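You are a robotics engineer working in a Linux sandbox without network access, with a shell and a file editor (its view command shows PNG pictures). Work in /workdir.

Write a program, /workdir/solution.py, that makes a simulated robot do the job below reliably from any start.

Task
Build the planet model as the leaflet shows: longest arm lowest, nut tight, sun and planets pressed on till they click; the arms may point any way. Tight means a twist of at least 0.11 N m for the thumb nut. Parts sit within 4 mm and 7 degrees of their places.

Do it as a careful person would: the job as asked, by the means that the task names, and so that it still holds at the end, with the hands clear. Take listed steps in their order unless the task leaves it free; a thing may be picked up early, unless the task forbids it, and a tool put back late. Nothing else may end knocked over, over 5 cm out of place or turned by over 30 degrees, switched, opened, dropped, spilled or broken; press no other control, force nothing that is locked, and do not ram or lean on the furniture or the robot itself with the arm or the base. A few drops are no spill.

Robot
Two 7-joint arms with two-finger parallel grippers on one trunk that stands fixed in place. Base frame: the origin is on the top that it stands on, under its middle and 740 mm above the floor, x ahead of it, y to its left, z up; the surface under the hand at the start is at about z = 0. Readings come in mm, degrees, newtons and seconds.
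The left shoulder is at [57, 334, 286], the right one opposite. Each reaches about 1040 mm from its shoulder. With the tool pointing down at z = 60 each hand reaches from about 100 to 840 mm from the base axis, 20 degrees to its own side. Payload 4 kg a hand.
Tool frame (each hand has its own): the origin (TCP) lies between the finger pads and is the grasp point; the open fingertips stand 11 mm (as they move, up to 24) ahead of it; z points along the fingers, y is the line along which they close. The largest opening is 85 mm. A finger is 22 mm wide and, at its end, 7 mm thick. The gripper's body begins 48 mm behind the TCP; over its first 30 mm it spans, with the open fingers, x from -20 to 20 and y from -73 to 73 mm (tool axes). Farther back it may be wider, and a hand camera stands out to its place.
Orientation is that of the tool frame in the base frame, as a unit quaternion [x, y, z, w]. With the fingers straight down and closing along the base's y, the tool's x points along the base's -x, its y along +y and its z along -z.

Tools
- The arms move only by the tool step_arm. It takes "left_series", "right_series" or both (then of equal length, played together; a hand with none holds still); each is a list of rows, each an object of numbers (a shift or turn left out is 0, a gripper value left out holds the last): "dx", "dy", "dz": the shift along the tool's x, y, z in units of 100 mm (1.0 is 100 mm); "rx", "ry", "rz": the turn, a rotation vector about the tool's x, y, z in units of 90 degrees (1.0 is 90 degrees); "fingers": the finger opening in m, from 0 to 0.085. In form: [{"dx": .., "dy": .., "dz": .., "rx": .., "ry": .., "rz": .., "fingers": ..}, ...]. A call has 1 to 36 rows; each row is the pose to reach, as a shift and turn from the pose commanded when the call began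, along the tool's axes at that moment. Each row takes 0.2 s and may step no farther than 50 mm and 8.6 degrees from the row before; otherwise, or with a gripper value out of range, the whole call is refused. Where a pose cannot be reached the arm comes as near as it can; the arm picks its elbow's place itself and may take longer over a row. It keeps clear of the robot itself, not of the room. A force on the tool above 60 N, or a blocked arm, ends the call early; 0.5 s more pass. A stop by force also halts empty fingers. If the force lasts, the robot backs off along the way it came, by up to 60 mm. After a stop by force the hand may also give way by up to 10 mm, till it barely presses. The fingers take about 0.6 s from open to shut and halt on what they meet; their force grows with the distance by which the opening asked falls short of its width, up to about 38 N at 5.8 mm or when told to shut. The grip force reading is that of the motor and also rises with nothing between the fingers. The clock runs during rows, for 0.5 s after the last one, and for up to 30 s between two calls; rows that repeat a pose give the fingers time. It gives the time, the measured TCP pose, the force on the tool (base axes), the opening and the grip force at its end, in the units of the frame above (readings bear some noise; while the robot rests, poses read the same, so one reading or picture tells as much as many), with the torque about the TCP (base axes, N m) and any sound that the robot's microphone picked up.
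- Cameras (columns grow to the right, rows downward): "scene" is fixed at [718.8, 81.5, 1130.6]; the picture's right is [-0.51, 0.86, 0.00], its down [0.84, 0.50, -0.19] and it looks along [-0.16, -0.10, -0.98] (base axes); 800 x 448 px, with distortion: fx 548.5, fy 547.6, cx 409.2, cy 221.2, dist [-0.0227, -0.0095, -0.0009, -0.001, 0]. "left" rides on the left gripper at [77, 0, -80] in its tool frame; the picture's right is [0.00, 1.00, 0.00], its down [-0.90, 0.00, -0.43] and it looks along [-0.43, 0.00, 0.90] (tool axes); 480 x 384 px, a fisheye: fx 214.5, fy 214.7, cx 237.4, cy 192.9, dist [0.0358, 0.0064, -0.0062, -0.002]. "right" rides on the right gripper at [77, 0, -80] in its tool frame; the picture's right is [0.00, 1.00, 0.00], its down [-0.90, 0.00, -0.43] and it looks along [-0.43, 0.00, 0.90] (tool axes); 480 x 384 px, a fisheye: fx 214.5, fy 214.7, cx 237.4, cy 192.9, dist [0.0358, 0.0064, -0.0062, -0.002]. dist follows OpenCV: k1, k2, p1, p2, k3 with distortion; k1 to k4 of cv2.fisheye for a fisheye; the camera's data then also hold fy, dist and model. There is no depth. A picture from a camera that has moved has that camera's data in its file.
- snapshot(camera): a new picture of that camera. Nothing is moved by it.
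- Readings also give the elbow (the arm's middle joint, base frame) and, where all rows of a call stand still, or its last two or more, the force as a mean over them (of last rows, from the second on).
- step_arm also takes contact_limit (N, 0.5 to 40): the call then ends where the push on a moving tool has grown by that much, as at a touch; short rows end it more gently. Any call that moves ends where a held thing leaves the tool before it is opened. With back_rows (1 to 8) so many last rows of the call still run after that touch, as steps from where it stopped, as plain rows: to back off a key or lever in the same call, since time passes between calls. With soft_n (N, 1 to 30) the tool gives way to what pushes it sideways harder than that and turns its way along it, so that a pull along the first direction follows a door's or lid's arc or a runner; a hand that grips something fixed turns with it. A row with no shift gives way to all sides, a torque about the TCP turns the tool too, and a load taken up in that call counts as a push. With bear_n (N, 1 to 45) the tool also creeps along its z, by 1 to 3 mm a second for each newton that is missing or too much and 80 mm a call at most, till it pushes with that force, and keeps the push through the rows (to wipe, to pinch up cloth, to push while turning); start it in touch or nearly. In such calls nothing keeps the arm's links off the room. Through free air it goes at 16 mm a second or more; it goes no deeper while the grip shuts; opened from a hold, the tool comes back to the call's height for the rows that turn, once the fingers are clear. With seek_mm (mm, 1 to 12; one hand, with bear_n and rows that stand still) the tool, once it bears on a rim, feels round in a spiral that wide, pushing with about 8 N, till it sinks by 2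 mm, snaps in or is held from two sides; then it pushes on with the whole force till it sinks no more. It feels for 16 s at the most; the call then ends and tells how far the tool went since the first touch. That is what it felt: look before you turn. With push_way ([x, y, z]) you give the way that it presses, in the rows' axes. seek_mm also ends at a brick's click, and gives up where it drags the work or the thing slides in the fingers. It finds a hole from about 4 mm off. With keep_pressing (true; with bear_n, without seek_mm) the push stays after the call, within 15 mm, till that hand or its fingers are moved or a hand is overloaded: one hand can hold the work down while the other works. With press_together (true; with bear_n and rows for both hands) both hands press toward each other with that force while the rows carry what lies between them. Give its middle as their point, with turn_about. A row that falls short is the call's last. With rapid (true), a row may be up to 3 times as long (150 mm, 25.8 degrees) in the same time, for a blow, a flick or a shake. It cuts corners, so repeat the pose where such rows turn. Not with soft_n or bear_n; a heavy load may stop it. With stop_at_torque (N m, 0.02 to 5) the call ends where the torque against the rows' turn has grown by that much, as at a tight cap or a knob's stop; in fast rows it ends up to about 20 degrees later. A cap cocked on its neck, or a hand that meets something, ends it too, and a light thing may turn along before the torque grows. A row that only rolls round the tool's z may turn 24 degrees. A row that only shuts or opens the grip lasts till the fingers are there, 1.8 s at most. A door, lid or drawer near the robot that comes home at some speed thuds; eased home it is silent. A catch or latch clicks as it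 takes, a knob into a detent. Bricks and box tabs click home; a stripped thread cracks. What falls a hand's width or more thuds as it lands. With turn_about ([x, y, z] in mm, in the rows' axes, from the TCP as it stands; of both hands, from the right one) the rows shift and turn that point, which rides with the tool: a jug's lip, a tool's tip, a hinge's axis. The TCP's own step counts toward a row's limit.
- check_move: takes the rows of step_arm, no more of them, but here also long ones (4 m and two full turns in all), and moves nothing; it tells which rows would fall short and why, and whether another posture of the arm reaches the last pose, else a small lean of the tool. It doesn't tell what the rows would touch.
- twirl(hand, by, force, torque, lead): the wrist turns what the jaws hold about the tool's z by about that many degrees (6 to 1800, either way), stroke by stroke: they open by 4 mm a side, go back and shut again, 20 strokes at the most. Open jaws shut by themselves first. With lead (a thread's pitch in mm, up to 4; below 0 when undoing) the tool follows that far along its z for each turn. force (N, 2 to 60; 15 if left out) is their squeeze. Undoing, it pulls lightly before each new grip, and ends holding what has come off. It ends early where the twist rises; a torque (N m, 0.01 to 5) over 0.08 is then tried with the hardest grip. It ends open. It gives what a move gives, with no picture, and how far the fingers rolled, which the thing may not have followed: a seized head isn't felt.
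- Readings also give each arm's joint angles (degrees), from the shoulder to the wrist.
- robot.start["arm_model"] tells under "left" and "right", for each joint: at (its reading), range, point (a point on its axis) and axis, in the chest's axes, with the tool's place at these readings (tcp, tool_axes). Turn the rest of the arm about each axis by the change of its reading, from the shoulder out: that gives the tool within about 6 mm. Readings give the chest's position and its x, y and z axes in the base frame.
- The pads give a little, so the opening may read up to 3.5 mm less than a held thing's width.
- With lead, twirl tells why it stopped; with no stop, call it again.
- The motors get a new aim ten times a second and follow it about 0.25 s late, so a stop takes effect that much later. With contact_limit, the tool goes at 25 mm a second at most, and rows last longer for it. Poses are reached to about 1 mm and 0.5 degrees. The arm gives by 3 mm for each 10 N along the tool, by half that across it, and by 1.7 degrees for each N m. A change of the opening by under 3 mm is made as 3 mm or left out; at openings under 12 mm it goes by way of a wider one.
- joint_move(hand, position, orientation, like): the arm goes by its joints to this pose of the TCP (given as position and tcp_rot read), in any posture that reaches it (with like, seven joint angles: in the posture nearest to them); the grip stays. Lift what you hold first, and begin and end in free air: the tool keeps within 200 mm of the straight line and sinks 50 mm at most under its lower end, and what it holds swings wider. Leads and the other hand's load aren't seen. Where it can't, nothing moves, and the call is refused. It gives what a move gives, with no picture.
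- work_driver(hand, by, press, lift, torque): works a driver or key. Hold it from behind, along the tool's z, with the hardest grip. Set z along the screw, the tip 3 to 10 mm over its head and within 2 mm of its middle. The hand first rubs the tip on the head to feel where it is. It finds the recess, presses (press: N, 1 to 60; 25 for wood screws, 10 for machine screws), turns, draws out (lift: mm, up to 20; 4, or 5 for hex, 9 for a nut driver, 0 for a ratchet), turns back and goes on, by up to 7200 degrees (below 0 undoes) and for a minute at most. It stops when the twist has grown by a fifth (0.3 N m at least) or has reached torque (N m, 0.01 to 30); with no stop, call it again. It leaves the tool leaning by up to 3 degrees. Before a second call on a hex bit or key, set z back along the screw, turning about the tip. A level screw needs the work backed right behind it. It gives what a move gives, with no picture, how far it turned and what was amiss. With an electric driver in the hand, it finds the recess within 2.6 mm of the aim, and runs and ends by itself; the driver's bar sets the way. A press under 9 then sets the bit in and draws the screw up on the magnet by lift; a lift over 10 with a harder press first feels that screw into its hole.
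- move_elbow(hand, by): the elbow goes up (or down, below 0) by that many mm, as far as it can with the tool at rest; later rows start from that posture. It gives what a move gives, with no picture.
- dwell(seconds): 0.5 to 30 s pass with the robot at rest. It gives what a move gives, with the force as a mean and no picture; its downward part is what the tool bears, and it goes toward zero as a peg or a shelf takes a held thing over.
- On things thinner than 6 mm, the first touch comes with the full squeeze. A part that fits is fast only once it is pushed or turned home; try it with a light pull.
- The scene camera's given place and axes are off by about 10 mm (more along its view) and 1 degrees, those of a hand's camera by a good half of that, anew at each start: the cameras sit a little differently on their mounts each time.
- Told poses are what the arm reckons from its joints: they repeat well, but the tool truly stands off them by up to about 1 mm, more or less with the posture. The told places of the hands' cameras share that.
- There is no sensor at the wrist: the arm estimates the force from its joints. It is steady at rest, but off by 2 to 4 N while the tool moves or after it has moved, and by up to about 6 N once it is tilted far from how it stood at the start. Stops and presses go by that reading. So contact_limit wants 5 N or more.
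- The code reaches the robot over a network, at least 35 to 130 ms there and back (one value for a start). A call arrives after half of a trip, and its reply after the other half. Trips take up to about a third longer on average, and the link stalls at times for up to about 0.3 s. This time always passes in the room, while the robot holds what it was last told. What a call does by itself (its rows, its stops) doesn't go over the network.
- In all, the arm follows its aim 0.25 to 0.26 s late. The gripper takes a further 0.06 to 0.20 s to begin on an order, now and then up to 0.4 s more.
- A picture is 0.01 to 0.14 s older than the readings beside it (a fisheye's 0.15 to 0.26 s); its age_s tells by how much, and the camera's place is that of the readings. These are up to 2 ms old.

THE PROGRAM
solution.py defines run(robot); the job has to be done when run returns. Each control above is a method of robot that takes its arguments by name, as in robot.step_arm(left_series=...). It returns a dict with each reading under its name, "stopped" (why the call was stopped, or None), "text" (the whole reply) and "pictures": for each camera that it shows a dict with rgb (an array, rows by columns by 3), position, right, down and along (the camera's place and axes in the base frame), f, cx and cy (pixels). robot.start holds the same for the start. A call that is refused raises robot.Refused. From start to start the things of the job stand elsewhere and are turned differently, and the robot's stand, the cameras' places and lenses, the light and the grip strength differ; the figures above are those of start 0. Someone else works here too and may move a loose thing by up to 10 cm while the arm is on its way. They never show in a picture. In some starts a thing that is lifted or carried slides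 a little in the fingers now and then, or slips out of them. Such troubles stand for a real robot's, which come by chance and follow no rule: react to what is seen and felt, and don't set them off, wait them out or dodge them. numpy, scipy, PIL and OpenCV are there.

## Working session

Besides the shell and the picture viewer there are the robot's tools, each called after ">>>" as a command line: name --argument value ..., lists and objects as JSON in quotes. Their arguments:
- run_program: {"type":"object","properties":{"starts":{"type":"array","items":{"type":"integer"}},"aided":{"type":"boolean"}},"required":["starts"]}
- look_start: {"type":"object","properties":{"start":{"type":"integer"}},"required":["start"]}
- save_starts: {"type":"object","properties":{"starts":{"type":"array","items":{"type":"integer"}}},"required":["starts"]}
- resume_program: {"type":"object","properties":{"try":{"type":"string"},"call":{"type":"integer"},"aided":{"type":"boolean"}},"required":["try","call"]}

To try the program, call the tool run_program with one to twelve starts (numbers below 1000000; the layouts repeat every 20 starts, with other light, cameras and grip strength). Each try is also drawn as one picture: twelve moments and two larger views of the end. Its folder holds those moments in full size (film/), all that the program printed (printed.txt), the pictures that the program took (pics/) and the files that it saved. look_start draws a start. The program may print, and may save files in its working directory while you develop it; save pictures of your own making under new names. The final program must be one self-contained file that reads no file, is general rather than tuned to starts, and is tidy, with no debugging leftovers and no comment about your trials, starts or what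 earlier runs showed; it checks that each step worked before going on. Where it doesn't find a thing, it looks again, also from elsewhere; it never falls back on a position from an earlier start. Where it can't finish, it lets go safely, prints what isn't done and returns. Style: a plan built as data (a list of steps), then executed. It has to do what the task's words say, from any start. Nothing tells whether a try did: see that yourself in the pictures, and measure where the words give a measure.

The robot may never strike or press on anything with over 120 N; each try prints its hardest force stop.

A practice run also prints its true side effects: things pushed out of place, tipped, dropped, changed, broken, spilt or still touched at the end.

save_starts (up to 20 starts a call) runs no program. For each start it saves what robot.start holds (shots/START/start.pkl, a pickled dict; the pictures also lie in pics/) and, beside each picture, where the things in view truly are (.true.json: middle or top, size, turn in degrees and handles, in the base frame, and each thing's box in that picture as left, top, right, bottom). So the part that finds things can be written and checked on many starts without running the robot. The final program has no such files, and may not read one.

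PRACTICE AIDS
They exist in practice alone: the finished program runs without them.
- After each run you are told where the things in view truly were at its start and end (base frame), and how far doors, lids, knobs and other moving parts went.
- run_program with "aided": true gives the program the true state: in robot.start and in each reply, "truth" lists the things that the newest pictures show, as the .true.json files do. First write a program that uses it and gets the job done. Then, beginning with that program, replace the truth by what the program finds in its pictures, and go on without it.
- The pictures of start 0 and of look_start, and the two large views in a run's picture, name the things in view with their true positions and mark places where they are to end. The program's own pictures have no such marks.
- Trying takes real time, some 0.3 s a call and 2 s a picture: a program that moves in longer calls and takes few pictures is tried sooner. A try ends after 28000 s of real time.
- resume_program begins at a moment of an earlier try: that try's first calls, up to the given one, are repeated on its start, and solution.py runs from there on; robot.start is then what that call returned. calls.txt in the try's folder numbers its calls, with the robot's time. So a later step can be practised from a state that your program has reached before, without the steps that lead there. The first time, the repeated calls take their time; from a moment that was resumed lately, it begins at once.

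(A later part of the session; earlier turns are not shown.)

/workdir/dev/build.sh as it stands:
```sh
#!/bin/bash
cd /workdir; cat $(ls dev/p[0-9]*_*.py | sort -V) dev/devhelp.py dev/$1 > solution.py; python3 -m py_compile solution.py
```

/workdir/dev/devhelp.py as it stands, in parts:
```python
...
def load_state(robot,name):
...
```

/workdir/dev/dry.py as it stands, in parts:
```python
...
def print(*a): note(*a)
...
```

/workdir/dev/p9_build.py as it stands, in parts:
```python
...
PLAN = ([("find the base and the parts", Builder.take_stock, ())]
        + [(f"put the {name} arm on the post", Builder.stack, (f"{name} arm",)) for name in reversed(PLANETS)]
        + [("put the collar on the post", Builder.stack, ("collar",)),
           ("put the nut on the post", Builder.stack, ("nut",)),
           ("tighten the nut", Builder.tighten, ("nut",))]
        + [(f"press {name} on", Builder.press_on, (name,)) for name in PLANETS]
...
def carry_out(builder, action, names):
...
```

```bash
cd /workdir/dev; cat p8_skills.py
```

```text
# ---------------------------------------------------------------- finding, taking and turning over parts

OPENING = 16.0
MOST_LEAN = 47.0
GOOD_GRASP = 25.0


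Grasp = collections.namedtuple("Grasp", "cost hand pose width")


class NoRoom(Trouble):
    """Other things keep the gripper from a part."""


class Handling(Workshop):
    """What the hands do with loose parts."""

    def loose_parts(self):
        return [part for part in self.parts.values() if not part.mounted and not part.holder]

    def base_filling(self, radius):
        spots = [(x, y) for x, y in itertools.product(range(-80, 81, 8), repeat=2) if math.hypot(x, y) < radius - 5]
        return np.array([[*(self.post + (x, y, DIAL_TOP - 8)), 8.0] for x, y in spots])

    def ground(self, part):
        """A part cannot lie deeper than on the dial, the mat or the table."""
        on_dial = norm((part.pose.p - self.post)[:2]) < DIAL_RADIUS - 8
        lowest = (DIAL_TOP if on_dial else self.room.floor_height(part.pose.p, -8)) + part.half_height
        part.pose = part.pose.shifted(UP * max(0.0, lowest - part.pose.p[2]))

    def search_plan(self, plan, parts):
        for part in parts:
            part.pose = part.search(plan)
            if part.pose:
                self.ground(part)
                plan.take_out(part)

    def find(self, views, wanted, middle, reach):
        """Search the views for these loose parts, within reach of a point; those not found become unknown."""
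        for part in wanted:
            part.last_seen, part.pose = part.pose.p if part.pose else part.last_seen, None
        bench = self.room.bench
        self.pegs = self.pegs[np.abs(bench.to_local(self.pegs[:, :3]) - bench.to_local(middle)).max(1) > reach / 2]
        for arms in (True, False):
            known = np.concatenate([self.obstacles(), self.base_filling(DIAL_RADIUS)])
            plan = Plan(views, self.room, known, middle, reach)
            self.search_plan(plan, [part for part in wanted if isinstance(part, Arm) == arms])
        pegs = plan.pegs()
        self.pegs = np.concatenate([self.pegs, pegs[np.linalg.norm(pegs[:, :2] - middle[:2], axis=1) < 0.7 * reach]])
        missing = [part for part in wanted if not part.pose]
        if missing and norm(middle - self.post) < reach + DIAL_RADIUS:
            known = np.concatenate([self.obstacles(), self.base_filling(HUB_RADIUS + 5)])
            self.search_plan(Plan(views, self.room, known, self.post, 2 * DIAL_RADIUS, self.post), missing)

    def take_stock(self):
        """Calibrate both cameras, look over the whole table and find every part."""
        views = self.find_room()
        for hand in self.hands:
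            views += self.calibrate(hand) + self.survey(hand)
        self.room = Room(views, self.post, self.room.columns)
        self.find(views, self.loose_parts(), self.post, 1400)

    def is_gone(self, views, part):
        others = self.obstacles(without=[part])
        colour, seen = part.colour([view.without(others) for view in views], part.pose)
        return seen > 0.5 and colour < 0.2

    def review(self, views, part, middle, reach=170.0):
        """Find a part anew, and with it any neighbour that is no longer where it was."""
        moved = [other for other in self.loose_parts() if other is part or not other.pose
                 or norm(other.pose.p - middle) < reach and self.is_gone(views, other)]
        self.find(views, moved, middle, reach)

    def search_for(self, part):
        """Look for a lost part round where it was, and then all over the table and from all sides under the model."""
        if part.last_seen is not None:
            below = at_height(part.last_seen, 0)
            views = [view for aside in (-70, 70) for view in self.look_at(below, 300, aside=aside)]
            self.review(views, part, part.last_seen, 260)
        for distance, rows in ((290, 5), (220, 8)):
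            if not part.pose:
                views = [view for hand in self.hands for view in self.survey(hand, distance, rows)]
                views += [view for angle in range(distance, distance + 360, 90)
                          for view in self.look_at(self.post + 70 * heading(angle), distance)]
                self.review(views, part, self.post, 1400)
        if not part.pose:
            part.not_at.clear()
            raise Trouble(f"{part.name} is nowhere to be seen")

    def locate(self, part):
        """Measure from close by how a loose part lies; returns the views."""
        for _ in range(4):
            if not part.pose:
                self.search_for(part)
            before, grasp = part.pose, self.choose_grasp(part, rough=True)
            hands, yaw = ([grasp.hand], yaw_of(grasp.pose.R)) if grasp else (None, None)
            views = [view for aside in (-50, 50)
                     for view in self.look_at(before.p, 165, hands, yaw, aside) or self.look_at(before.p, 165)]
            self.review(views, part, before.p)
            if part.pose and norm(part.pose.p - before.p) < 25:
                if isinstance(part, Ball):
                    self.orient_ball(part, views, before)
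                return views
            part.not_at.append(before.p)
        raise Trouble(f"{part.name} is not where it seemed to be")

    def orient_ball(self, ball, views, before):
        """A socket that does not show from above points downward: as it did before, or straight down."""
        others = self.obstacles(without=[ball])
        socket = ball.find_socket([view.without(others) for view in views], ball.pose.p)
        if socket is not None:
            ball.pose = Pose(ball.pose.p, turn_onto(-UP, socket))
        elif not isinstance(ball, RingedBall):
            axis = before.R[:, 2] if before.R[2, 2] < 0.93 else UP
            ball.pose = Pose(ball.pose.p, turn_onto(UP, unit(at_height(axis, max(axis[2], 0.45)))))

    def pin_of(self, part):
        """The top of the pin or post that a part goes on."""
        arm = self.parts.get(f"{part.name} arm")
        return arm.pose.to_world(arm.pin) if arm else at_height(self.post, POST_TOP)

    def reach_over(self, hand, point):
        """The room that an arm has with its tool pointing down at a point."""
        return self.arm_room(hand, Pose(point + UP * 25, tool_axes(self.outward(hand, point))))

    def choose_grasp(self, part, rough=False, ignoring=()):
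        """The best way to take a part that the gripper has room for, or None."""
        others, everything = self.obstacles(without=[part, *ignoring]), self.obstacles(without=ignoring)
        handicap = {hand: 6 * rank + 50 * (self.reach_over(hand, self.pin_of(part)) < 7)
                    for rank, hand in enumerate(self.nearer_hands(part.pose.p))}
        best, chosen = np.inf, None
        for cost, pose, width in sorted(part.grips(), key=lambda grip: grip[0]):
            if cost >= best or rough and best < GOOD_GRASP:
                break
            cost += 25 * sum(turned(pose.R, poor.R) < 25 and norm((pose.p - poor.p)[:2]) < 12
                             for poor in part.poor_grips)
            tight, gap = pose.shifted(UP * 3 * rough), width + OPENING
            if (cost >= best or self.gripper_room(tight, width, others) < 0
                    or self.gripper_room(tight, gap, everything) < 0):
                continue
            cost += 3 * max(0, 6 - self.gripper_room(pose.shifted(UP * 6), gap, others))
            for hand in self.hands:
                to_turn = turned(pose.R, hand.pose.R) if norm(hand.pose.p - pose.p) < 200 else 180
                total = cost + handicap[hand] + to_turn / 30
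                if total < best:
                    slack = min(self.arm_room(hand, backed(pose, by)) for by in (0, 45, 145))
                    total += max(0, 25 - slack) / 3
                    if (slack > 2 and total < best
                            and min(self.gripper_room(backed(pose, by), gap, everything) for by in (15, 30, 45)) > 0):
                        best, chosen = total, Grasp(total, hand, pose, width)
        return chosen

    def pick(self, part):
        """Take a loose part and lift it; a last look from above it tells whether it is still there."""
        views = self.locate(part)
        grasp = self.choose_grasp(part)
        if not grasp:
            self.pegs = self.pegs[np.linalg.norm(self.pegs[:, :3] - part.pose.p, axis=1) > 60]
            grasp = self.choose_grasp(part)
        if not grasp:
            raise NoRoom(f"there is no room to take {part.name}")
        _, hand, pose, width = grasp
        part.poor_grips.append(pose)
        self.travel(hand, backed(pose, 45), width + OPENING)
        view, planned = hand.look(), part.pose
        if self.is_gone([view], part):
            part.last_seen, part.pose, part.poor_grips = planned.p, None, []
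            raise Trouble(f"{part.name} has been moved")
        others = self.obstacles(without=[part])
        part.pose = part.fit_once([seen.without(others) for seen in views + [view]], planned, (2.5, 1.5))[0]
        pose = pose.shifted(at_height(part.pose.p - planned.p, 0))
        if isinstance(part, Ball) and angle_between(part.pose.R[:, 2], UP) < 5:
            part.pose = Pose(part.pose.p)
        hand.move(backed(pose, 22))
        touched = hand.feel(pose, 7)["stopped"]
        if touched and norm(hand.pose.p - pose.p) > 2.5:
            hand.move(backed(pose, 45))
            raise Trouble(f"the fingers met something beside {part.name}")
        hand.settle(backed(hand.pose, 0.7) if touched else pose, 0.7)
        hand.fingers(0)
        if not width - 3.8 < hand.gap < width + 1.8:
            held = hand.gap
            hand.fingers(width + OPENING)
            hand.move(backed(pose, 45))
            part.not_at += [part.pose.p] * (held < 9)
            raise Trouble(f"the fingers shut to {held:.0f} mm instead of holding {part.name}")
        part.holder, part.width, part.grip = hand, hand.gap, hand.pose.inverse() @ part.pose
        part.grip.p[1] *= isinstance(part, Arm) and width == BAR_WIDTH
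        part.taken, part.stood_upright = part.grip.p, part.pose.R[2, 2] > 0.985
        part.not_at.clear()
        self.lift(hand)
        part.poor_grips.clear()

    def lift(self, hand, by=45.0):
        """Straight up if that is free, else back along the fingers."""
        ways = [[hand.pose.shifted(UP * by)], [hand.pose.shifted(UP * 2), backed(hand.pose, by).shifted(UP * 2)]]
        hand.move(*next((way for way in ways if self.is_free(hand, way, hand.gap)), ways[1]))
        self.check_hold(hand)

    def check_hold(self, hand):
        for part in self.held_by(hand):
            if hand.gap < part.width - 3.0:
                part.last_seen, part.pose, part.holder = hand.pose.p, None, None
                raise Trouble(f"{part.name} slipped out of the fingers")

    def let_go(self, part, resting, opening=OPENING):
        """Open a little so that the part comes to rest between the fingers, then further, and draw back."""
        hand = part.holder
        part.pose, part.holder = resting, None
        hand.fingers(max(part.width + 4, 12), 4)
        hand.fingers(part.width + opening)
        self.lift(hand)

    def showing_poses(self, ball):
        """Poses in which the hands face each other, with a held ball before the free hand's camera."""
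        holder, viewer = ball.holder, self.other(ball.holder)
        side, obstacles = np.sign(holder.links.column[1]), self.obstacles()
        for y, x, height in itertools.product((0, -80, 80), (450, 510, 390, 570), (250, 310, 370)):
            frame = Pose((x, y, height), turn([0, 25, 0]))
            looking = frame @ Pose((0, side * 60, 0), tool_axes(side * 90, 90))
            axes, nearby = frame.R @ tool_axes(-side * 90, 80), backed(looking, 110)
            showing = Pose(looking.to_world([62, 0, -15 + 2 * max(0, ball.radius - 12)]) - axes @ ball.grip.p, axes)
            if (all(self.arm_room(hand, pose, False) > 8 and self.room_at(hand, pose, obstacles, gap) > 15
                    for hand, pose, gap in ((holder, showing, None), (viewer, looking, 85), (viewer, nearby, 85)))
                    and self.way_to(holder, showing) and self.way_to(viewer, nearby, 85, False)):
                return showing, looking
        raise Trouble(f"there is no room to look under {ball.name}")

    def inspect_socket(self, ball):
        """Show a held ball to the other hand's camera, to see which way its socket points."""
        holder, viewer = ball.holder, self.other(ball.holder)
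        showing, looking = self.showing_poses(ball)
        self.travel(holder, showing)
        ball.fit_in_hand(holder.look())
        self.travel(viewer, backed(looking, 110), 85, mind_other=False)
        viewer.move(looking)
        view = viewer.look()
        viewer.move(backed(looking, 110))
        self.check_hold(holder)
        socket = ball.find_socket([view], ball.middle_from_below(view, (holder.pose @ ball.grip).p))
        if socket is None:
            axis = ball.grip.R[:, 2]
            hidden = unit(at_height(axis + [1e-3, 0, 0], max(axis[2], 0.0)))
            ball.grip, ball.stood_upright = Pose(ball.grip.p, turn_onto(UP, hidden)), False
        elif angle_between(socket @ holder.pose.R, -ball.grip.R[:, 2]) > ball.socket_doubt or not ball.stood_upright:
            ball.grip, ball.stood_upright = Pose(ball.grip.p, turn_onto(-UP, socket @ holder.pose.R)), False

    def righted(self, part):
        """The tool's axes and height that leave a held part on the mat as nearly upright as the fingers allow."""
        axis = part.grip.R[:, 2] * (np.sign(-part.grip.R[2, 2]) if isinstance(part, Ring) else 1)
        righting = rotvec_of(turn_onto(axis, -UP))
        may_fall = 3.5 if norm(righting) > 45 or not isinstance(part, Ball) else -0.4
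        for share in np.linspace(min(1, 50 / (norm(righting) + 1e-6)), 0, 20):
            R = POINTING_DOWN @ turn(share * righting)
            balls = part.filling(Pose(np.zeros(3), R) @ part.grip)
            lowest_part = (balls[:, 2] - balls[:, 3]).min()
            lowest_finger = (box_points(gripper_boxes(part.width + 4)) @ R.T)[..., 2].min()
            if lowest_part - lowest_finger < may_fall:
                break
        height = BOARD_TOP - min(lowest_part + 0.3, lowest_finger - 0.6)
        return R, height, height + lowest_part - BOARD_TOP

    def roomy_spots(self, hand):
        """Spots of the mat, first those that are free all round, handy for both hands and near this one."""
        inner, obstacles = self.room.board[:2] - 35, self.obstacles()
        spots = plan_grid(self.room.bench, -inner, inner, 35, BOARD_TOP).reshape(-1, 3)
        apart = np.linalg.norm(spots[:, None, :2] - obstacles[:, :2], axis=-1)
        roomy = np.minimum.reduce([apart.min(1) * 3, apart[:, obstacles[:, 2] > 20].min(1),
                                   self.room.wall_distance(spots) - 40,
                                   np.linalg.norm(spots - self.post, axis=1) - DIAL_RADIUS])
        awkward = sum((np.abs(np.linalg.norm(spots - either.links.column, axis=1) - 510) - 130).clip(0)
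                      for either in self.hands)
        merit = roomy.clip(max=110) - awkward / 5 - np.linalg.norm(spots - hand.pose.p, axis=1) / 25
        return spots[np.argsort(-merit - 999 * (roomy > 30))][:50]

    def regrasp_cost(self, part, pose):
        """How good the next grasp of a held part would be if it lay at this pose."""
        held = part.holder
        part.holder, part.pose = None, pose
        grasp = self.choose_grasp(part)
        part.holder = held
        return grasp.cost if grasp else 999.0

    def set_down(self, part):
        """Put a held part on the mat, more upright than it was, where it can be taken better."""
        hand, obstacles = part.holder, self.obstacles()
        R, height, fall = self.righted(part)
        choices = []
        for spot, yaw in itertools.product(self.roomy_spots(hand), (0, 180, 90, -90, 45, -45, 135, -135)):
            axes = turn(UP * (self.outward(hand, spot) + yaw)) @ R
            pose = Pose(at_height(spot - axes @ part.grip.p, height), axes)
            if (sum(spot is choice[1] for choice in choices) < 3 and self.arm_room(hand, pose) > 8
                    and self.room_at(hand, pose.shifted(UP * 6), obstacles, part.width + OPENING) > 4
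                    and self.can_stay(hand, pose.shifted(UP * 30), room=15)
                    and self.way_to(hand, pose.shifted(UP * 15))):
                choices.append((self.regrasp_cost(part, (pose @ part.grip).shifted(-UP * fall)), spot, pose))
                if choices[-1][0] < GOOD_GRASP + 3 * len(choices) or len(choices) > 20:
                    break
        if not choices:
            raise Trouble(f"there is no room to put {part.name} down")
        pose = min(choices, key=lambda choice: choice[0])[2]
        self.travel(hand, pose.shifted(UP * 15))
        hand.move(pose.shifted(UP * 5))
        hand.feel(pose, 6, 1.5)
        self.let_go(part, (hand.pose @ part.grip).shifted(-UP * fall))
```

```bash
cd /workdir/dev; cat p9_build.py
```

```text
# ---------------------------------------------------------------- building the model

NUT_TORQUE = 0.3
PRESSES = (9, 13, 17, 21, 25, 29, 34, 39, 45)
PIN_SAG = 0.025  # mm that a pin gives way under the lightest press, for each mm from the post
TIPPING_MOMENT = 1400.0  # N mm about the dial's rim that the base bears unheld


class Builder(Handling):
    """The steps of the plan, and what they do at the model itself."""

    def mounted_arms(self):
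        return [part for part in self.parts.values() if isinstance(part, Arm) and part.mounted]

    def measure_post(self, views):
        """Take the post's place from the dial's rings; if the base has been moved, find it anew."""
        if not views:
            raise Trouble("there is no room to look at the base")
        loads = [[part.filling(view.tool @ part.grip) for part in self.held_by(view.hand)] for view in views]
        views = [view.without(np.concatenate([self.obstacles()] + load)) for view, load in zip(views, loads)]
        middle, quality = fit_dial(views, self.post)
        if quality < 0.4:
            rough = find_dial(views)
            middle, quality = fit_dial(views, self.post if rough is None else rough)
        if quality < 0.4:
            raise Trouble("the dial's rings are not to be seen")
        shift, self.post = at_height(middle - self.post, 0), at_height(middle, 0)
        for part in self.parts.values():
            if part.mounted:
                part.pose = part.pose.shifted(shift)
        return norm(shift)

    def measure_arms(self):
        """Find which way each mounted arm points now."""
        views = [view for aside in (-60, 60) for view in self.look_at(self.post + UP * PIN_TOP, 220, aside=aside)]
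        self.measure_post(views)
        for arm in self.mounted_arms():
            hub = at_height(self.post, arm.seat)
            bar = sum(arm.bar_scores(view.tones, hub + UP * 2.5) for view in views)
            angle = np.argmax(bar * (1.5 - np.abs(wrap(np.arange(360) - bearing(arm.pose.R[:, 0]))) / 180))
            self.point_arm(arm, angle)

    def riders(self, arm):
        """An arm, and its planet if that is on."""
        return [part for part in (arm, self.parts[arm.name.split()[0]]) if part.mounted]

    def overhang(self, arm):
        """Balls that fill a mounted arm beyond its hub, and its planet."""
        balls = np.concatenate([part.filling() for part in self.riders(arm)])
        return balls[np.linalg.norm(balls[:, :2] - self.post[:2], axis=1) > HUB_RADIUS]

    def place_of(self, part, angle=0.0):
        """Where a part belongs on the model; an arm points at this angle."""
        if isinstance(part, Ball):
            return Pose(self.pin_of(part) + UP * part.rise)
        return Pose(at_height(self.post, part.seat), turn(UP * angle))

    def point_arm(self, arm, angle):
        for part in self.riders(arm):
            part.pose = self.place_of(part, angle)

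    def swings(self, arm, grasp):
        """For each way round, the least turn (if any) that takes an arm out of a grasp's way, as a finger's poses."""
        riders, now = self.riders(arm), bearing(arm.pose.R[:, 0])
        others, balls = self.obstacles(without=riders), self.overhang(arm)
        loose = np.concatenate([part.filling() for part in self.loose_parts() if part.pose])
        girth, height = (riders[-1].radius, riders[-1].pose.p[2] - 3) if len(riders) > 1 else (3.0, PIN_TOP - 11)

        def filling(angle):
            return np.column_stack([self.place_of(arm, angle).to_world(arm.pose.to_local(balls[:, :3])), balls[:, 3]])

        def finger(angle, sense, away, yaw):
            behind = self.place_of(arm, angle).to_world([arm.reach, -sense * (girth + 7 + away), 0])
            return Pose(at_height(behind, height + tip_reach(0)), tool_axes(angle + yaw))

        least = min(self.load_room(filling(now), loose) - 0.5, 1)
        for sense in (1, -1):
            angles = [now]
            while len(angles) < 40 and self.load_room(filling(angles[-1]), loose) > least:
                if len(angles) > 3 and self.leaves_room(filling(angles[-3]), grasp):
                    for hand, yaw in itertools.product(self.nearer_hands(arm.pose.to_world(arm.pin)), (0, 180)):
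                        poses = [finger(now, sense, 9, yaw)] + [finger(angle, sense, 0, yaw) for angle in angles]
                        if (all(self.gripper_room(pose, 0, others) > 0 for pose in poses)
                                and all(self.arm_room(hand, pose) > 4 for pose in poses)
                                and self.can_stay(hand, poses[0].shifted(UP * 45), 0, 2)):
                            yield hand, poses, angles[-1]
                    break
                angles.append(angles[-1] + sense * 4)

    def leaves_room(self, balls, grasp):
        poses = [backed(grasp.pose, by) for by in (8, 25, 45, 90)]
        return min(self.gripper_room(pose, grasp.width + OPENING, balls) for pose in poses) > 2.5

    def push_aside(self, arm, grasp):
        for hand, poses, angle in sorted(self.swings(arm, grasp), key=lambda swing: len(swing[1]))[:1]:
            self.travel(hand, poses[0].shifted(UP * 45), 0)
            if not hand.feel(poses[0], 7)["stopped"]:
                hand.play(poses[1:37], contact_limit=15)
                self.point_arm(arm, angle)
                hand.move(hand.pose.shifted(3 * unit(poses[-2].p - poses[-1].p)))
            hand.move(hand.pose.shifted(UP * 45))
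            self.measure_arms()

    def make_room(self, part):
        """Push aside the mounted arms that keep the gripper from a part, the nearest ones first."""
        self.measure_arms()
        arms = sorted(self.mounted_arms(),
                      key=lambda arm: np.linalg.norm(self.overhang(arm)[:, :2] - part.pose.p[:2], axis=1).min())
        for count in range(1, len(arms) + 1):
            grasp = self.choose_grasp(part, ignoring=[rider for arm in arms[:count] for rider in self.riders(arm)])
            if grasp:
                for arm in arms[:count]:
                    if not self.leaves_room(self.overhang(arm), grasp):
                        self.push_aside(arm, grasp)
                return

    def take_for(self, part, choose_goal):
        """Take a part so that it can go to its place, turning it over on the mat if need be; returns its pose there."""
        for attempt in range(6):
            try:
                if not part.holder:
                    self.pick(part)
            except NoRoom:
                self.make_room(part)
                self.pick(part)
            if isinstance(part, Ball):
                self.inspect_socket(part)
            well_held = isinstance(part, Ball) or part.fit_in_hand(part.holder.look()) > 0.35 or attempt > 1
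            goal = well_held and choose_goal(part)
            if goal:
                return goal
            self.set_down(part)
        raise Trouble(f"{part.name} could not be turned the right way up")

    def best_goal(self, part, goals, above):
        """Of (merit, pose) for a held part, the best pose at which the hand has room too; or None."""
        hand, obstacles, best, chosen = part.holder, self.obstacles(), -np.inf, None
        obstacles = obstacles[(obstacles[:, 2] < POST_TOP - 12) | (not isinstance(part, Arm))]
        for merit, goal in sorted(goals, key=lambda entry: -entry[0]):
            pose = goal @ part.grip.inverse()
            if merit > best and angle_between(pose.R[:, 2], -UP) < MOST_LEAN:
                poses = [pose.shifted(UP * height) for height in np.linspace(0, above, 4)]
                room = min(self.gripper_room(each, part.width + 10, obstacles) for each in poses)
                slack = min(self.arm_room(hand, each) for each in poses[::3]) if room > 0 else 0
                merit -= 3 * max(0, 6 - room) + max(0, 25 - slack) / 2
                if slack > 4 and merit > best:
                    best, chosen = merit, goal
        return chosen

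    def upright_goals(self, part, middle, camera_to=None):
        """A round part at this place, turned every way; the camera may be wanted on one side."""
        flip = POINTING_DOWN if isinstance(part, Ring) and part.grip.R[2, 2] > 0 else np.eye(3)
        goals = [Pose(middle, turn(UP * yaw) @ flip) for yaw in range(0, 360, 10)]
        wanted = self.outward(part.holder, middle) if camera_to is None else camera_to
        return [(-abs(wrap(yaw_of(goal.R @ part.grip.R.T) - wanted)) / 12, goal) for goal in goals]

    def arm_goal(self, arm):
        """The arm on the post, pointing where it is least in the way of what is still to be done."""
        loose = np.concatenate([part.filling() for part in self.loose_parts() if part.pose] + [[[0, 0, 0, 0]]])
        pins = np.array([other.pose.to_world(other.pin) for other in self.mounted_arms()] + [np.zeros(3)])
        obstacles, goals = self.obstacles(), []
        for angle in range(0, 360, 4):
            goal = self.place_of(arm, angle)
            balls, pin = arm.filling(goal), goal.to_world(arm.pin)
            bar = balls[np.linalg.norm(balls[:, :2] - self.post[:2], axis=1) > HUB_RADIUS + 12]
            clear = [(np.linalg.norm(bar[:, None, :2] - loose[:, :2], axis=-1) - loose[:, 3]).min(),
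                     self.room.wall_distance(bar[:, :3]).min() - 15, np.linalg.norm(pins - pin, axis=1).min() - 10]
            if self.load_room(bar, obstacles) > 1 and min(clear) > 5:
                worse, better = sorted(self.reach_over(hand, pin) for hand in self.hands)
                merit = min(*clear, 65) + sum(np.minimum(clear, 90)) / 10 + 4 * min(better, 15) + 8 * (worse > 8)
                goals.append((merit, goal))
        return self.best_goal(arm, goals, POST_TOP + 10 - arm.seat)

    def ring_goal(self, ring):
        return self.best_goal(ring, self.upright_goals(ring, at_height(self.post, NUT_SEAT + THREAD_LENGTH)), 25)

    def thread_on(self, part, goal):
        """Lower a held part over the post to this pose."""
        hand = part.holder

        def at(height):
            return Pose(at_height(self.post, height), goal.R) @ part.grip.inverse()

        over = POST_TOP + part.half_height
        self.travel(hand, at(over + 10))
        for _ in range(3):
            view, before = hand.look(), hand.pose @ part.grip
            self.check_hold(hand)
            part.fit_in_hand(view)
            if self.measure_post([view]) < 4 and norm((hand.pose @ part.grip).p - before.p) < 4:
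                break
            self.travel(hand, at(over + 10))
        hand.settle(at(over + 2))
        hand.feel(at(goal.p[2] - 2.5), 7)
        if (hand.pose @ part.grip).p[2] > over - 3:
            hand.bear_down(6, seek_mm=4)
        for _ in range(3):
            height = (hand.pose @ part.grip).p[2]
            if goal.p[2] + 4 < height < over - 2:
                hand.feel(hand.pose.shifted(UP * (goal.p[2] - 2.5 - height)), 9)
        self.check_hold(hand)
        height = (hand.pose @ part.grip).p[2]
        hand.ease_off()
        if height > (goal.p[2] + 6 if isinstance(part, Arm) else over - 6):
            hand.move(hand.pose.shifted(UP * (over + 10 - height)))
            self.set_down(part)
            raise Trouble(f"{part.name} caught on the post, {height - goal.p[2]:.0f} mm above its place")

    def confirm(self, part, hand=None):
        """See that a part is at its place on the model, first from where this hand stands."""
        for attempt in range(0 if hand else 1, 4):
            if attempt == 2:
                self.measure_arms()
            views = self.look_at(part.pose.p, 190, aside=(60, -40, -110)[attempt - 1]) if attempt else [hand.look()]
            above = np.concatenate([other.filling() for other in self.parts.values()
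                                    if other.mounted and other.pose.p[2] > part.pose.p[2] + 5] + [np.zeros((1, 4))])
            if views and part.shows_at([view.without(above) for view in views], part.pose):
                return
        part.last_seen, part.pose, part.mounted, part.clicked = part.pose.p, None, False, False
        raise Trouble(f"{part.name} is not to be seen at its place")

    def is_on(self, part):
        """Whether a part is on the model already; one that was lost right over its place may have dropped there."""
        lost = not part.pose and not part.holder and part.last_seen is not None
        if lost and norm((part.last_seen - self.pin_of(part))[:2]) < 80:
            part.pose, part.mounted = self.place_of(part), True
        if part.mounted:
            with reported():
                self.measure_arms()
                self.confirm(part)
        return part.mounted

    def stack(self, part):
        """Put an arm or a ring on the post. The collar slides down the last of the way; the nut rests on the thread."""
        if not self.is_on(part):
            goal = self.take_for(part, self.arm_goal if isinstance(part, Arm) else self.ring_goal)
            hand = part.holder
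            self.thread_on(part, goal)
            part.mounted = True
            self.let_go(part, self.place_of(part, bearing(goal.R[:, 0])), 10)
            self.confirm(part, hand)

    def tighten(self, nut):
        """Twirl the nut down till the twist is reached and a further try hardly turns it."""
        hand = self.nearer_hands(self.post)[0]
        gap = 2 * nut.radius + OPENING
        pose = Pose(nut.pose.p + UP * (tip_reach(2 * nut.radius) - 2), tool_axes(self.outward(hand, self.post)))
        self.travel(hand, backed(pose, 40), gap)
        self.measure_post([hand.look()])
        pose = Pose(at_height(self.post, pose.p[2]), pose.R)
        hand.move(backed(pose, 20))
        hand.feel(pose, 7)
        hand.settle(pose)
        for _ in range(12):
            reply = hand.call("twirl", hand=hand.side, by=720, force=20, torque=NUT_TORQUE, lead=THREAD_PITCH)
            tight = "rose to the torque" in (reply["stopped"] or "")
            if tight and reply["fingers rolled"] < 45 or reply["stopped"] and not tight:
                break
        self.lift(hand)
        if not tight:
            raise Trouble(f"the nut did not come tight: {reply['stopped']}")
        nut.pose = Pose(at_height(self.post, NUT_SEAT))
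        self.measure_arms()

    def ball_goal(self, ball):
        """A ball goes on only if it was taken standing on its socket; so that socket's direction is known exactly."""
        top = self.pin_of(ball)
        inward = bearing(self.post - top) if ball.name != "sun" else None
        return ball.stood_upright and self.best_goal(ball, self.upright_goals(ball, top + UP * ball.rise, inward), 25)

    def measure_pin(self, ball, views):
        """The top of the pin under a held ball, or None where it is not seen near its last place."""
        arm, play = self.parts.get(f"{ball.name} arm"), 2.0
        if not arm:
            self.measure_post(views)
            return self.pin_of(ball)
        with contextlib.suppress(Trouble):
            self.measure_post(views)
            play = 0.15 + 0.008 * arm.pin[2]
        top, others = self.pin_of(ball), self.obstacles(without=[arm])
        others = others[others[:, 2] > arm.seat + 12]
        views = [view.without(np.concatenate([others, ball.filling(view.tool @ ball.grip)])) for view in views]
        seen, quality = fit_pose(views, arm.pin_outline, Pose(top, arm.pose.R), (play, 3, 0.3, 0.5, 0.5, 1),
                                 (8, 5, 3, 1.5), arm.pose.R)
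        return seen.p if quality > 0.4 and norm(seen.p - top) < 7 else None

    def aim_ball(self, ball, goal):
        """Hold a ball over its pin and measure both; returns the pin's top."""
        hand = ball.holder
        over = (goal @ ball.grip.inverse()).shifted(UP * (ball.pin_depth + 16))
        beside = [over.shifted(at_height(over.R @ [-40, side * 55, 0], height))
                  for height in (0, 20, 40) for side in (1, -1)]
        views = []
        for pose in [pose for pose in beside if self.can_stay(hand, pose)]:
            if len(views) < 2 and self.way_to(hand, pose):
                self.travel(hand, pose)
                views.append(hand.look())
        self.travel(hand, over)
        views.append(hand.look())
        self.check_hold(hand)
        ball.fit_in_hand(views[-1])
        top = self.measure_pin(ball, views)
        if top is None:
            self.measure_arms()
            raise Trouble(f"the pin for {ball.name} is not where it was")
        return top

    def press_till_click(self, ball, hand, least, most):
        """Press harder and harder, as long as the hand sinks no more than the bending of the model explains."""
        start = hand.pose.p[2]
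        for force in sorted(set(np.clip(PRESSES, least, most).tolist())):
            if "snap" not in hand.sounds and hand.pose.p[2] > start - 4 - 0.5 * force:
                hand.bear_down(force, soft_n=3)
        hand.ease_off()
        ball.clicked = "snap" in hand.sounds

    def bearable(self, ball):
        """The push on a ball's pin that does not yet tip the base."""
        return TIPPING_MOMENT / max(norm((self.pin_of(ball) - self.post)[:2]) - DIAL_RADIUS, 1.0)

    def find_pin(self, ball, home, sag):
        """Lower a held ball from just above its pin, feeling round if need be; tells whether the pin went in."""
        hand = ball.holder

        def left_to_go():
            return 0.0 if "snap" in hand.sounds else hand.pose.p[2] + sag - home.p[2]

        if not hand.feel(home.shifted(-UP * (7 + sag)), 6, 1.5)["stopped"]:
            return False
        if "snap" not in hand.sounds:
            hand.bear_down(PRESSES[0], soft_n=3)
        if left_to_go() > 0.43 * ball.pin_depth:
            hand.bear_down(PRESSES[0], seek_mm=3)
        return -6 < left_to_go() < 0.6 * ball.pin_depth and norm((hand.pose.p - home.p)[:2]) < 8

    def seat(self, ball):
        """Set a ball's socket on its pin, and press as hard as the grip and the base allow."""
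        goal = self.take_for(ball, self.ball_goal)
        hand, sag = ball.holder, PIN_SAG * norm((goal.p - self.post)[:2])
        seated = Pose(self.aim_ball(ball, goal) + UP * ball.rise, goal.R)
        home = seated @ ball.grip.inverse()
        hand.settle(home.shifted(UP * (ball.pin_depth + 2)), 0.35)
        hand.sounds, ball.stood_upright = "", False
        on_pin = self.find_pin(ball, home, sag)
        if on_pin:
            self.press_till_click(ball, hand, PRESSES[1], min(self.bearable(ball), 39 if ball.name == "sun" else 25))
        hand.ease_off()
        self.check_hold(hand)
        if "snap" not in hand.sounds:
            on_pin = on_pin and hand.pose.p[2] > home.p[2] - sag - 6
            hand.relax_at(home.shifted(UP * 1.5))  # an arm that is still bent would flick its loose planet off
            if not on_pin:
                hand.move(hand.pose.shifted(UP * (ball.pin_depth + 16)))
                self.set_down(ball)
                self.measure_arms()
                raise Trouble(f"{ball.name} did not find its pin")
        ball.mounted, ball.clicked = True, "snap" in hand.sounds
        self.let_go(ball, Pose(at_height((hand.pose @ ball.grip).p, seated.p[2])), 10)
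        self.confirm(ball, hand)

    def pressing_pose(self, hand, ball):
        """Where the shut fingers touch the top of a mounted ball, or None."""
        top, others = ball.pose.p + UP * (ball.body + tip_reach(0)), self.obstacles(without=[ball])
        poses = (Pose(top, tool_axes(self.outward(hand, top) + yaw)) for yaw in (0, 45, -45, 90, -90, 135, -135))
        return next((pose for pose in poses if self.gripper_room(pose.shifted(-UP * 6), 0, others) > 0
                     and min(self.arm_room(hand, pose.shifted(UP * by)) for by in (-8, 45)) > 4), None)

    def choose_hold(self, ball):
        """A hand and a pose that hold the post while the other hand has room to press a ball."""
        obstacles, away = self.obstacles(), bearing(self.post - ball.pose.p)
        beside = obstacles[np.linalg.norm(obstacles[:, :2] - self.post[:2], axis=1) > 1]
        hands = self.nearer_hands(self.post - ball.pose.p)
        for swing, lean, hand in itertools.product((0, 30, -30, 60, -60, 90, -90), (-20, 20, -30, 30), hands):
            axes = tool_axes(away + swing + 180 * (lean > 0), lean)
            pose = backed(Pose(at_height(self.post, NUT_SEAT + 8.5 + 11 * abs(axes[2, 0])), axes), tip_reach(8))
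            if (self.gripper_room(pose, 8, beside) > 0
                    and all(self.can_stay(hand, backed(pose, by), 8 + OPENING, 0) for by in (0, 20, 45))):
                with self.parked_at(hand, pose):
                    if self.pressing_pose(self.other(hand), ball):
                        return hand, pose
        raise Trouble("there is no room to hold the base")

    @contextlib.contextmanager
    def holding_post(self, hand, pose):
        """For a while, grip the post above the nut, so that the base cannot tip."""
        planned = self.post
        self.measure_post(self.look_at(self.post + UP * PIN_TOP, 200, [hand], yaw_of(pose.R)))
        pose = pose.shifted(self.post - planned)
        self.travel(hand, backed(pose, 20), 8 + OPENING)
        hand.feel(pose, 7)
        hand.settle(pose)
        try:
            hand.fingers(0)
            with self.parked_at(hand, hand.pose):
                yield
        finally:
            hand.fingers(8 + OPENING)
            hand.move(backed(pose, 45))

    def push(self, ball, hand):
        touching = self.pressing_pose(hand, ball)
        if not touching:
            raise Trouble(f"there is no room to press {ball.name}")
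        self.travel(hand, touching.shifted(UP * 20), 0)
        hand.sounds = ""
        hand.settle(touching.shifted(UP * 4))
        if hand.feel(touching.shifted(-UP * 12), 6, 1.5)["stopped"]:
            self.press_till_click(ball, hand, 13, 45)
        self.lift(hand)

    def press_home(self, ball):
        """Push a ball that sits loosely on its pin with the shut fingers; far out, the other hand holds the model."""
        if self.bearable(ball) > max(PRESSES):
            hands = sorted(self.hands, key=lambda hand: norm(hand.pose.p - ball.pose.p))
            self.push(ball, next((hand for hand in hands if self.pressing_pose(hand, ball)), hands[0]))
        else:
            holder, pose = self.choose_hold(ball)
            with self.holding_post(holder, pose):
                self.push(ball, self.other(holder))
                self.park(self.other(holder))

    def press_on(self, ball):
        if not self.is_on(ball):
            self.seat(ball)
        if not ball.clicked:
            self.press_home(ball)
            self.confirm(ball)
        if not ball.clicked:
            raise Trouble(f"{ball.name} did not click")

    def recover(self):
        """After trouble: notice what has been lost, and take the hands up out of the way."""
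        for hand in self.hands:
            with reported():
                hand.call("dwell", seconds=1.0)
                hand.ease_off()
                self.check_hold(hand)
            with reported():
                if self.room and hand.pose.p[2] < CARRY_HEIGHT - 20:
                    self.lift(hand, min(CARRY_HEIGHT - hand.pose.p[2], 110))
                hand.straighten()

    def clear_hands(self):
        """Put down whatever is still held, and take both hands away from the model."""
        for hand in self.parked:
            with reported():
                for part in self.held_by(hand):
                    self.set_down(part)
        for hand in self.parked:
            with reported():
                self.park(hand)


@contextlib.contextmanager
def reported():
    try:
        yield
    except Trouble as trouble:
        print(f"  {trouble}")


# ---------------------------------------------------------------- the plan

PLANETS = ("Mercury", "Venus", "Earth", "Mars", "Jupiter", "Saturn", "Uranus", "Neptune")
PLAN = ([("find the base and the parts", Builder.take_stock, ())]
        + [(f"put the {name} arm on the post", Builder.stack, (f"{name} arm",)) for name in reversed(PLANETS)]
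        + [("put the collar on the post", Builder.stack, ("collar",)),
           ("put the nut on the post", Builder.stack, ("nut",)),
           ("tighten the nut", Builder.tighten, ("nut",))]
        + [(f"press {name} on", Builder.press_on, (name,)) for name in PLANETS]
        + [("press the sun on", Builder.press_on, ("sun",))])
TRIES = 8


def carry_out(builder, action, names):
    for attempt in range(TRIES):
        with reported():
            action(builder, *(builder.parts[name] for name in names))
            return True
        builder.recover()
        if attempt % 2:
            builder.clear_hands()
    return False


def run(robot):
    builder, steps = Builder(robot), list(PLAN)
    while steps and carry_out(builder, *steps[0][1:]):
        print("done:", steps.pop(0)[0])
    builder.clear_hands()
    for words, _, _ in steps:
        print("NOT done:", words)
```

```bash
cd /workdir; grep -n "STEP" runs/037_start124/log.txt | head -20; grep -n "#56[0-9] \|#57[0-5] " runs/037_start124/log.txt | cut -c1-220; ls runs/037_start124 | grep -v "^v" | head -40
```

```text
1:0 STEP -1 find the base and the parts after call 0
95:125 STEP 0 put the Neptune arm on the post after call 90
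204:257 STEP 1 put the Uranus arm on the post after call 172
250:298 STEP 2 put the Saturn arm on the post after call 204
349:404 STEP 3 put the Jupiter arm on the post after call 290
393:443 STEP 4 put the Mars arm on the post after call 320
442:490 STEP 5 put the Earth arm on the post after call 356
607:701 STEP 6 put the Venus arm on the post after call 498
658:749 STEP 7 put the Mercury arm on the post after call 536
686:785       #560 r step_ {'right_s': 1} p=[655.1  -59.    28.71] F=[-0.6  0.6  0.7] gap=65.9 [] [  29   62   11   55  -11   63 -128] dr28 wall312
687:787       #561 r step_ {'right_s': 1} p=[661.7  -53.1   48.21] F=[-1.2  3.1 21.1] gap=19.2 [] [  29   61   12   55  -11   63 -128] dr29 wall307
688:789       #562 r step_ {'right_s': 1} p=[666.4  -53.1   57.71] F=[-0.6 -0.4  1.4] gap=65.9 ["right hand out of reach, approached as far as the arm can: row 1 (row 1: the arm can't take that pos"] [  30   60   12   55
689:790       #563 r step_ {'right_s': 1} p=[644.4  -64.4   45.91] F=[-1.8 -0.5  1.5] gap=65.9 [] [  29   60   11   58  -11   63 -128] dr30 wall301
690:791       #564 r step_ {'right_s': 2} p=[655.4  -60.2   74.21] F=[-1.1 -1.6  0. ] gap=65.9 [] [  29   59   12   53  -11   68 -128] dr29 wall300
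692:796       #567 r step_ {'right_s': 3} p=[655.2  -59.8  182.71] F=[-1.7 -0.9  0.3] gap=65.9 [] [  28   54   13   44  -11   83 -129] dr25 wall280
697:799       #568 r step_ {'right_s': 4} p=[599.7  -20.6   94.71] F=[-0.6 -0.5  1. ] gap=85.1 [] [  33   53    7   62   -6   65 -107] dr17 wall276
699:802       #571 r step_ {'right_s': 6} p=[646.1    8.7   93.21] F=[-2.2 -1.   0.1] gap=85.1 [] [ 29  63  -2  42   2  76 -66] dr5 wall311
704:806       #574 r step_ {'right_s': 7} p=[ 663.1  -115.2   200.81] F=[-1.6 -1.2  1. ] gap=85.1 [] [ 15  52 -12  46  10  83  -7] dr25 wall269
705:806       #575 r step_ {'right_s': 1} p=[ 662.7  -133.    215.31] F=[-2.7 -1.   0.4] gap=85.1 [] [ 13  51 -14  46  11  85   1] dr28 wall263
calls.txt
film
film.png
log.txt
pics
printed.txt
solution.py
state-1.pkl
state0.pkl
state1.pkl
state2.pkl
state3.pkl
state4.pkl
state5.pkl
state6.pkl
state7.pkl
```

```bash
cd /workdir/dev; cat > e10.py <<'EOF'
def resume(robot):
    DEV['t0']=robot.start['t'];DEV['c0']=567
    b=load_state(robot,'/workdir/runs/037_start124/state7.pkl')
    for h in b.hands: h.readings.update({n:v for n,v in robot.start.items() if n in h.readings})
    for h in b.hands: h.aim=h.pose
    for words,action,names in PLAN[8:10]:
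        if not carry_out(b,action,names): print('not done',words);break
EOF
./build.sh e10.py; sed -n 564,570p ../runs/037_start124/calls.txt | cut -c1-200; cat p7_shop.py
```

```text
564 791.2 s step_arm
565 792.8 s dwell
566 794.4 s dwell
567 796.4 s step_arm
568 798.9 s step_arm
569 800.0 s dwell
570 800.1 s snapshot


# ---------------------------------------------------------------- moving about without touching anything

CARRY_HEIGHT = 200.0


def viewing_pose(target, distance, axes, back=10.0, aside=0.0):
    """The tool's pose that shows a point at this distance from the camera, back degrees towards the fingers."""
    angle = math.radians(back)
    ahead = np.array([77 - distance * math.sin(angle), aside, distance * math.cos(angle) - 80])
    return Pose(target - axes @ ahead, axes)


class Workshop:
    """The two hands and all that is known about the things around them."""

    def __init__(self, robot):
        readings = {name: value for name, value in robot.start.items() if name.startswith(("left_", "right_"))}
        self.robot, self.hands = robot, [Hand(robot, side, readings) for side in ("left", "right")]
        self.room = self.post = None
        self.parts, self.pegs, self.parked = model_parts(), np.zeros((0, 4)), {}

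    def other(self, hand):
        return self.hands[hand is self.hands[0]]

    def nearer_hands(self, point):
        return sorted(self.hands, key=lambda hand: -point[1] * hand.links.column[1])

    def held_by(self, hand):
        return [part for part in self.parts.values() if part.holder is hand]

    def obstacles(self, without=()):
        """Balls (x, y, z, radius) that fill the post, the pegs and all parts that are not held."""
        post = [[*at_height(self.post, z), 4.5] for z in np.arange(POST_TOP - 4, FIRST_SEAT, -5)]
        parts = [part.filling() for part in self.parts.values()
                 if part.pose and not part.holder and part not in without]
        return np.concatenate([post, self.pegs] + parts)

    def ground_distance(self, points):
        from_post = np.linalg.norm(points[..., :2] - self.post[:2], axis=-1)
        dial = np.maximum(from_post - DIAL_RADIUS - 1, points[..., 2] - np.where(from_post < 28, FIRST_SEAT, DIAL_TOP))
        return np.minimum(self.room.floor_distance(points), dial)

    def gripper_room(self, pose, gap, obstacles):
        """The room that the gripper has at a pose beyond what it needs; the pads need least."""
        boxes = gripper_boxes(gap)
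        needed = np.array([1.0] * 4 + [4.0] * 4 + [4.5] * 7)
        corners = pose.to_world(box_points(boxes))
        room = min((self.ground_distance(corners).min(1) - needed + 0.4).min(),
                   (self.room.wall_distance(corners).min(1) - needed - 8).min())
        near = obstacles[np.linalg.norm(obstacles[:, :3] - pose.p + 150 * pose.R[:, 2], axis=1) < 250]
        if len(near):
            gaps = box_distance(pose.to_local(near[:, :3])[:, None], boxes[:, :3], boxes[:, 3:]) - near[:, 3:]
            room = min(room, (gaps - needed).min())
        return room

    def arm_room(self, hand, pose, mind_other=True):
        """The degrees or millimetres that the arm has to spare at a pose; below zero it cannot be there."""
        q = hand.links.solve(pose)
        if q is None:
            return -99.0
        links = hand.links.middle_line(q)
        room = min(hand.links.slack(q) - 3, self.room.wall_distance(links[:-5]).min() - 75, links[:-5, 2].min() - 90)
        if mind_other and self.other(hand) in self.parked:
            room = min(room, np.linalg.norm(links[:, None] - self.parked[self.other(hand)][1], axis=-1).min() - 140)
        return room

    def load_room(self, balls, obstacles):
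        """The room that a part with this filling would have."""
        between = np.linalg.norm(balls[:, None, :3] - obstacles[:, :3], axis=-1) - obstacles[:, 3]
        nearest = [between.min(1), self.ground_distance(balls[:, :3]), self.room.wall_distance(balls[:, :3]) - 8]
        return (np.minimum.reduce(nearest) - balls[:, 3]).min()

    def room_at(self, hand, pose, obstacles, gap=None):
        loads = [self.load_room(part.filling(pose @ part.grip), obstacles) for part in self.held_by(hand)]
        return min([self.gripper_room(pose, hand.gap if gap is None else gap, obstacles)] + loads)

    def can_stay(self, hand, pose, gap=None, room=8):
        return self.arm_room(hand, pose) > 2 and self.room_at(hand, pose, self.obstacles(), gap) > room

    def is_free(self, hand, way, gap, mind_other=True):
        """Close to things, the hand may only go straight up and down or along its fingers."""
        obstacles, start = self.obstacles(), hand.pose
        least = min(-3, self.arm_room(hand, start, mind_other) - 3)
        for goal in way:
            shift, poses = goal.p - start.p, hand.between(start, goal, 12)
            straight = min(norm(shift[:2]), norm((shift @ goal.R)[:2])) < 4 and turned(goal.R, start.R) < 6
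            ends = min(self.room_at(hand, end, obstacles, gap) for end in (start, goal))
            needed = np.clip(ends - 1.5, -np.inf if straight else 5, 12)
            if (any(self.arm_room(hand, pose, mind_other) < least for pose in poses[::-3])
                    or any(self.room_at(hand, pose, obstacles, gap) < needed for pose in poses)):
                return False
            start = goal
        return True

    def ways(self, hand, goal):
        """Lists of poses that lead to a goal: straight, by way of more and more height, and by way of the post."""
        yield [goal]
        start, heights = hand.pose, (130, CARRY_HEIGHT, 260, 330, 420)
        for detour, height, back_first, back_last in itertools.product((False, True), heights, (0, 60), (0, 60, 100)):
            first, last = backed(start, back_first), backed(goal, back_last)
            up, down = (Pose(at_height(end.p, max(end.p[2], height)), end.R) for end in (first, last))
            over_post = Pose(at_height(self.post, height), tool_axes(self.outward(hand, self.post)))
            way = [first, up] + [over_post] * detour + [down] * (back_last < 100) + [last]
            yield [pose for pose, before in zip(way, [start] + way)
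                   if all(norm(pose.p - twin.p) + turned(pose.R, twin.R) > 1 for twin in (before, goal))] + [goal]

    def way_to(self, hand, goal, gap=None, mind_other=True):
        widest = max(hand.gap, gap or 0)
        return next((way for way in self.ways(hand, goal) if self.is_free(hand, way, widest, mind_other)), None)

    def elbow_leeway(self, hand, way):
        """How far the elbow may swing out on a way without coming near a wall or straightening the wrist."""
        postures = [q for q in map(hand.links.solve, [hand.pose] + hand.path(way)) if q is not None]
        from_walls = [self.room.wall_distance(hand.links.forward(q)[1][3]) - 85 for q in postures]
        from_flipping = [5 * (q[5] - 10) for q in postures if q[5] * math.cos(math.radians(q[4])) < 12]
        return min(from_walls + from_flipping + [160.0])

    def travel(self, hand, goal, gap=None, mind_other=True):
        if mind_other:
            self.park(self.other(hand))
        way = self.way_to(hand, goal, gap, mind_other)
        if not way:
            raise Trouble(f"the {hand.side} hand has no free way to {goal.p.round()}")
        hand.move(*way, gap=gap, leeway=self.elbow_leeway(hand, way))
        if mind_other and goal.p[2] > CARRY_HEIGHT + 80:
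            hand.straighten()

    def park_at(self, hand, pose):
        """Set where a hand waits while the other one works."""
        self.parked[hand] = pose, hand.links.middle_line(hand.links.solve(pose))

    @contextlib.contextmanager
    def parked_at(self, hand, pose):
        usual = self.parked[hand]
        self.park_at(hand, pose)
        try:
            yield
        finally:
            self.parked[hand] = usual

    def park(self, hand):
        pose = self.parked[hand][0]
        if norm(pose.p - hand.pose.p) > 10:
            self.travel(hand, pose, mind_other=False)

    def outward(self, hand, point):
        """The yaw at which the camera faces away from the shoulder and the last joint is at its middle."""
        return bearing(point - hand.links.column)

    def look_at(self, point, distance, hands=None, yaw=None, aside=0.0):
        """A list with a view of a point from above, by the first hand and pose that can give it; or an empty one."""
        swings = (0, 45, -45, 90, -90, 140, -140)
        for pitch, farther, swing in itertools.product((0, 20, 40, -20), (0, 40, 100), swings):
            for hand in hands or self.nearer_hands(point):
                axes = tool_axes((self.outward(hand, point) if yaw is None else yaw) + swing, pitch)
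                pose = viewing_pose(point, distance + farther, axes, aside=aside)
                gap = None if self.held_by(hand) else 85
                if self.can_stay(hand, pose, gap) and self.way_to(hand, pose, gap):
                    self.travel(hand, pose, gap)
                    return [hand.look()]
        return []

    def choose_parking(self):
        for hand in self.hands:
            angles = np.sign(hand.links.column[1]) * np.array([30, 15, 0])
            poses = (Pose(hand.links.column + 320 * heading(angle) + UP * 440, tool_axes(angle)) for angle in angles)
            self.park_at(hand, next((pose for pose in poses if self.can_stay(hand, pose, 85)), hand.pose))

    def find_room(self):
        """Find the model's base, the board and the leaflet, and turn both cameras outward."""
        views = [View(hand, self.robot.start["pictures"][hand.side]) for hand in self.hands]
        for hand in self.hands:
            hand.swing_to(Pose(at_height(hand.pose.p, 350), tool_axes(self.outward(hand, hand.pose.p))))
            views.append(hand.look())
        self.post = find_dial(views)
        if self.post is None:
            raise Trouble("the model's base is not to be seen")
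        for hand in self.hands:
            balance_colours(hand, [view for view in views if view.hand is hand], self.post)
        self.room = Room(views, self.post, [hand.links.column for hand in self.hands] + [np.zeros(3)])
        self.choose_parking()
        return views

    def calibrate(self, hand):
        """Look at the dial from several sides to learn how this hand's camera truly sits."""
        views, dial = [], self.post + UP * DIAL_TOP
        for yaw, pitch, distance, back, aside in ((70, 0, 260, 10, 0), (0, 0, 260, 15, -110), (0, 0, 200, 0, 0),
                                                  (0, 0, 260, 15, 110), (0, 25, 260, 15, 0), (-70, 0, 340, 10, 0),
                                                  (-70, 0, 210, 5, 0)):
            pose = viewing_pose(dial, distance, tool_axes(self.outward(hand, dial) + yaw, pitch), back, aside)
            if self.can_stay(hand, pose) and self.way_to(hand, pose):
                self.travel(hand, pose)
                views.append(hand.look())
        self.post = fit_mount(hand, views)
        balance_colours(hand, views, self.post)
        return views

    def survey(self, hand, distance=290.0, rows=5):
        """Views of the board and the table round it, on this hand's side."""
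        depth, length, _ = self.room.board
        spots = [(x, y) for number, y in enumerate(np.linspace(-length - 70, length + 30, rows))
                 for x in (-depth - 30, depth - 60)[::1 if number % 2 else -1]]
        points = [self.room.bench.to_world([x, y, 0]) for x, y in spots]
        points = [point for point in points if self.nearer_hands(point)[0] is hand]
        return [view for point in points[::1 if hand.side == "left" else -1] for view in self.look_at(point, distance)]
```

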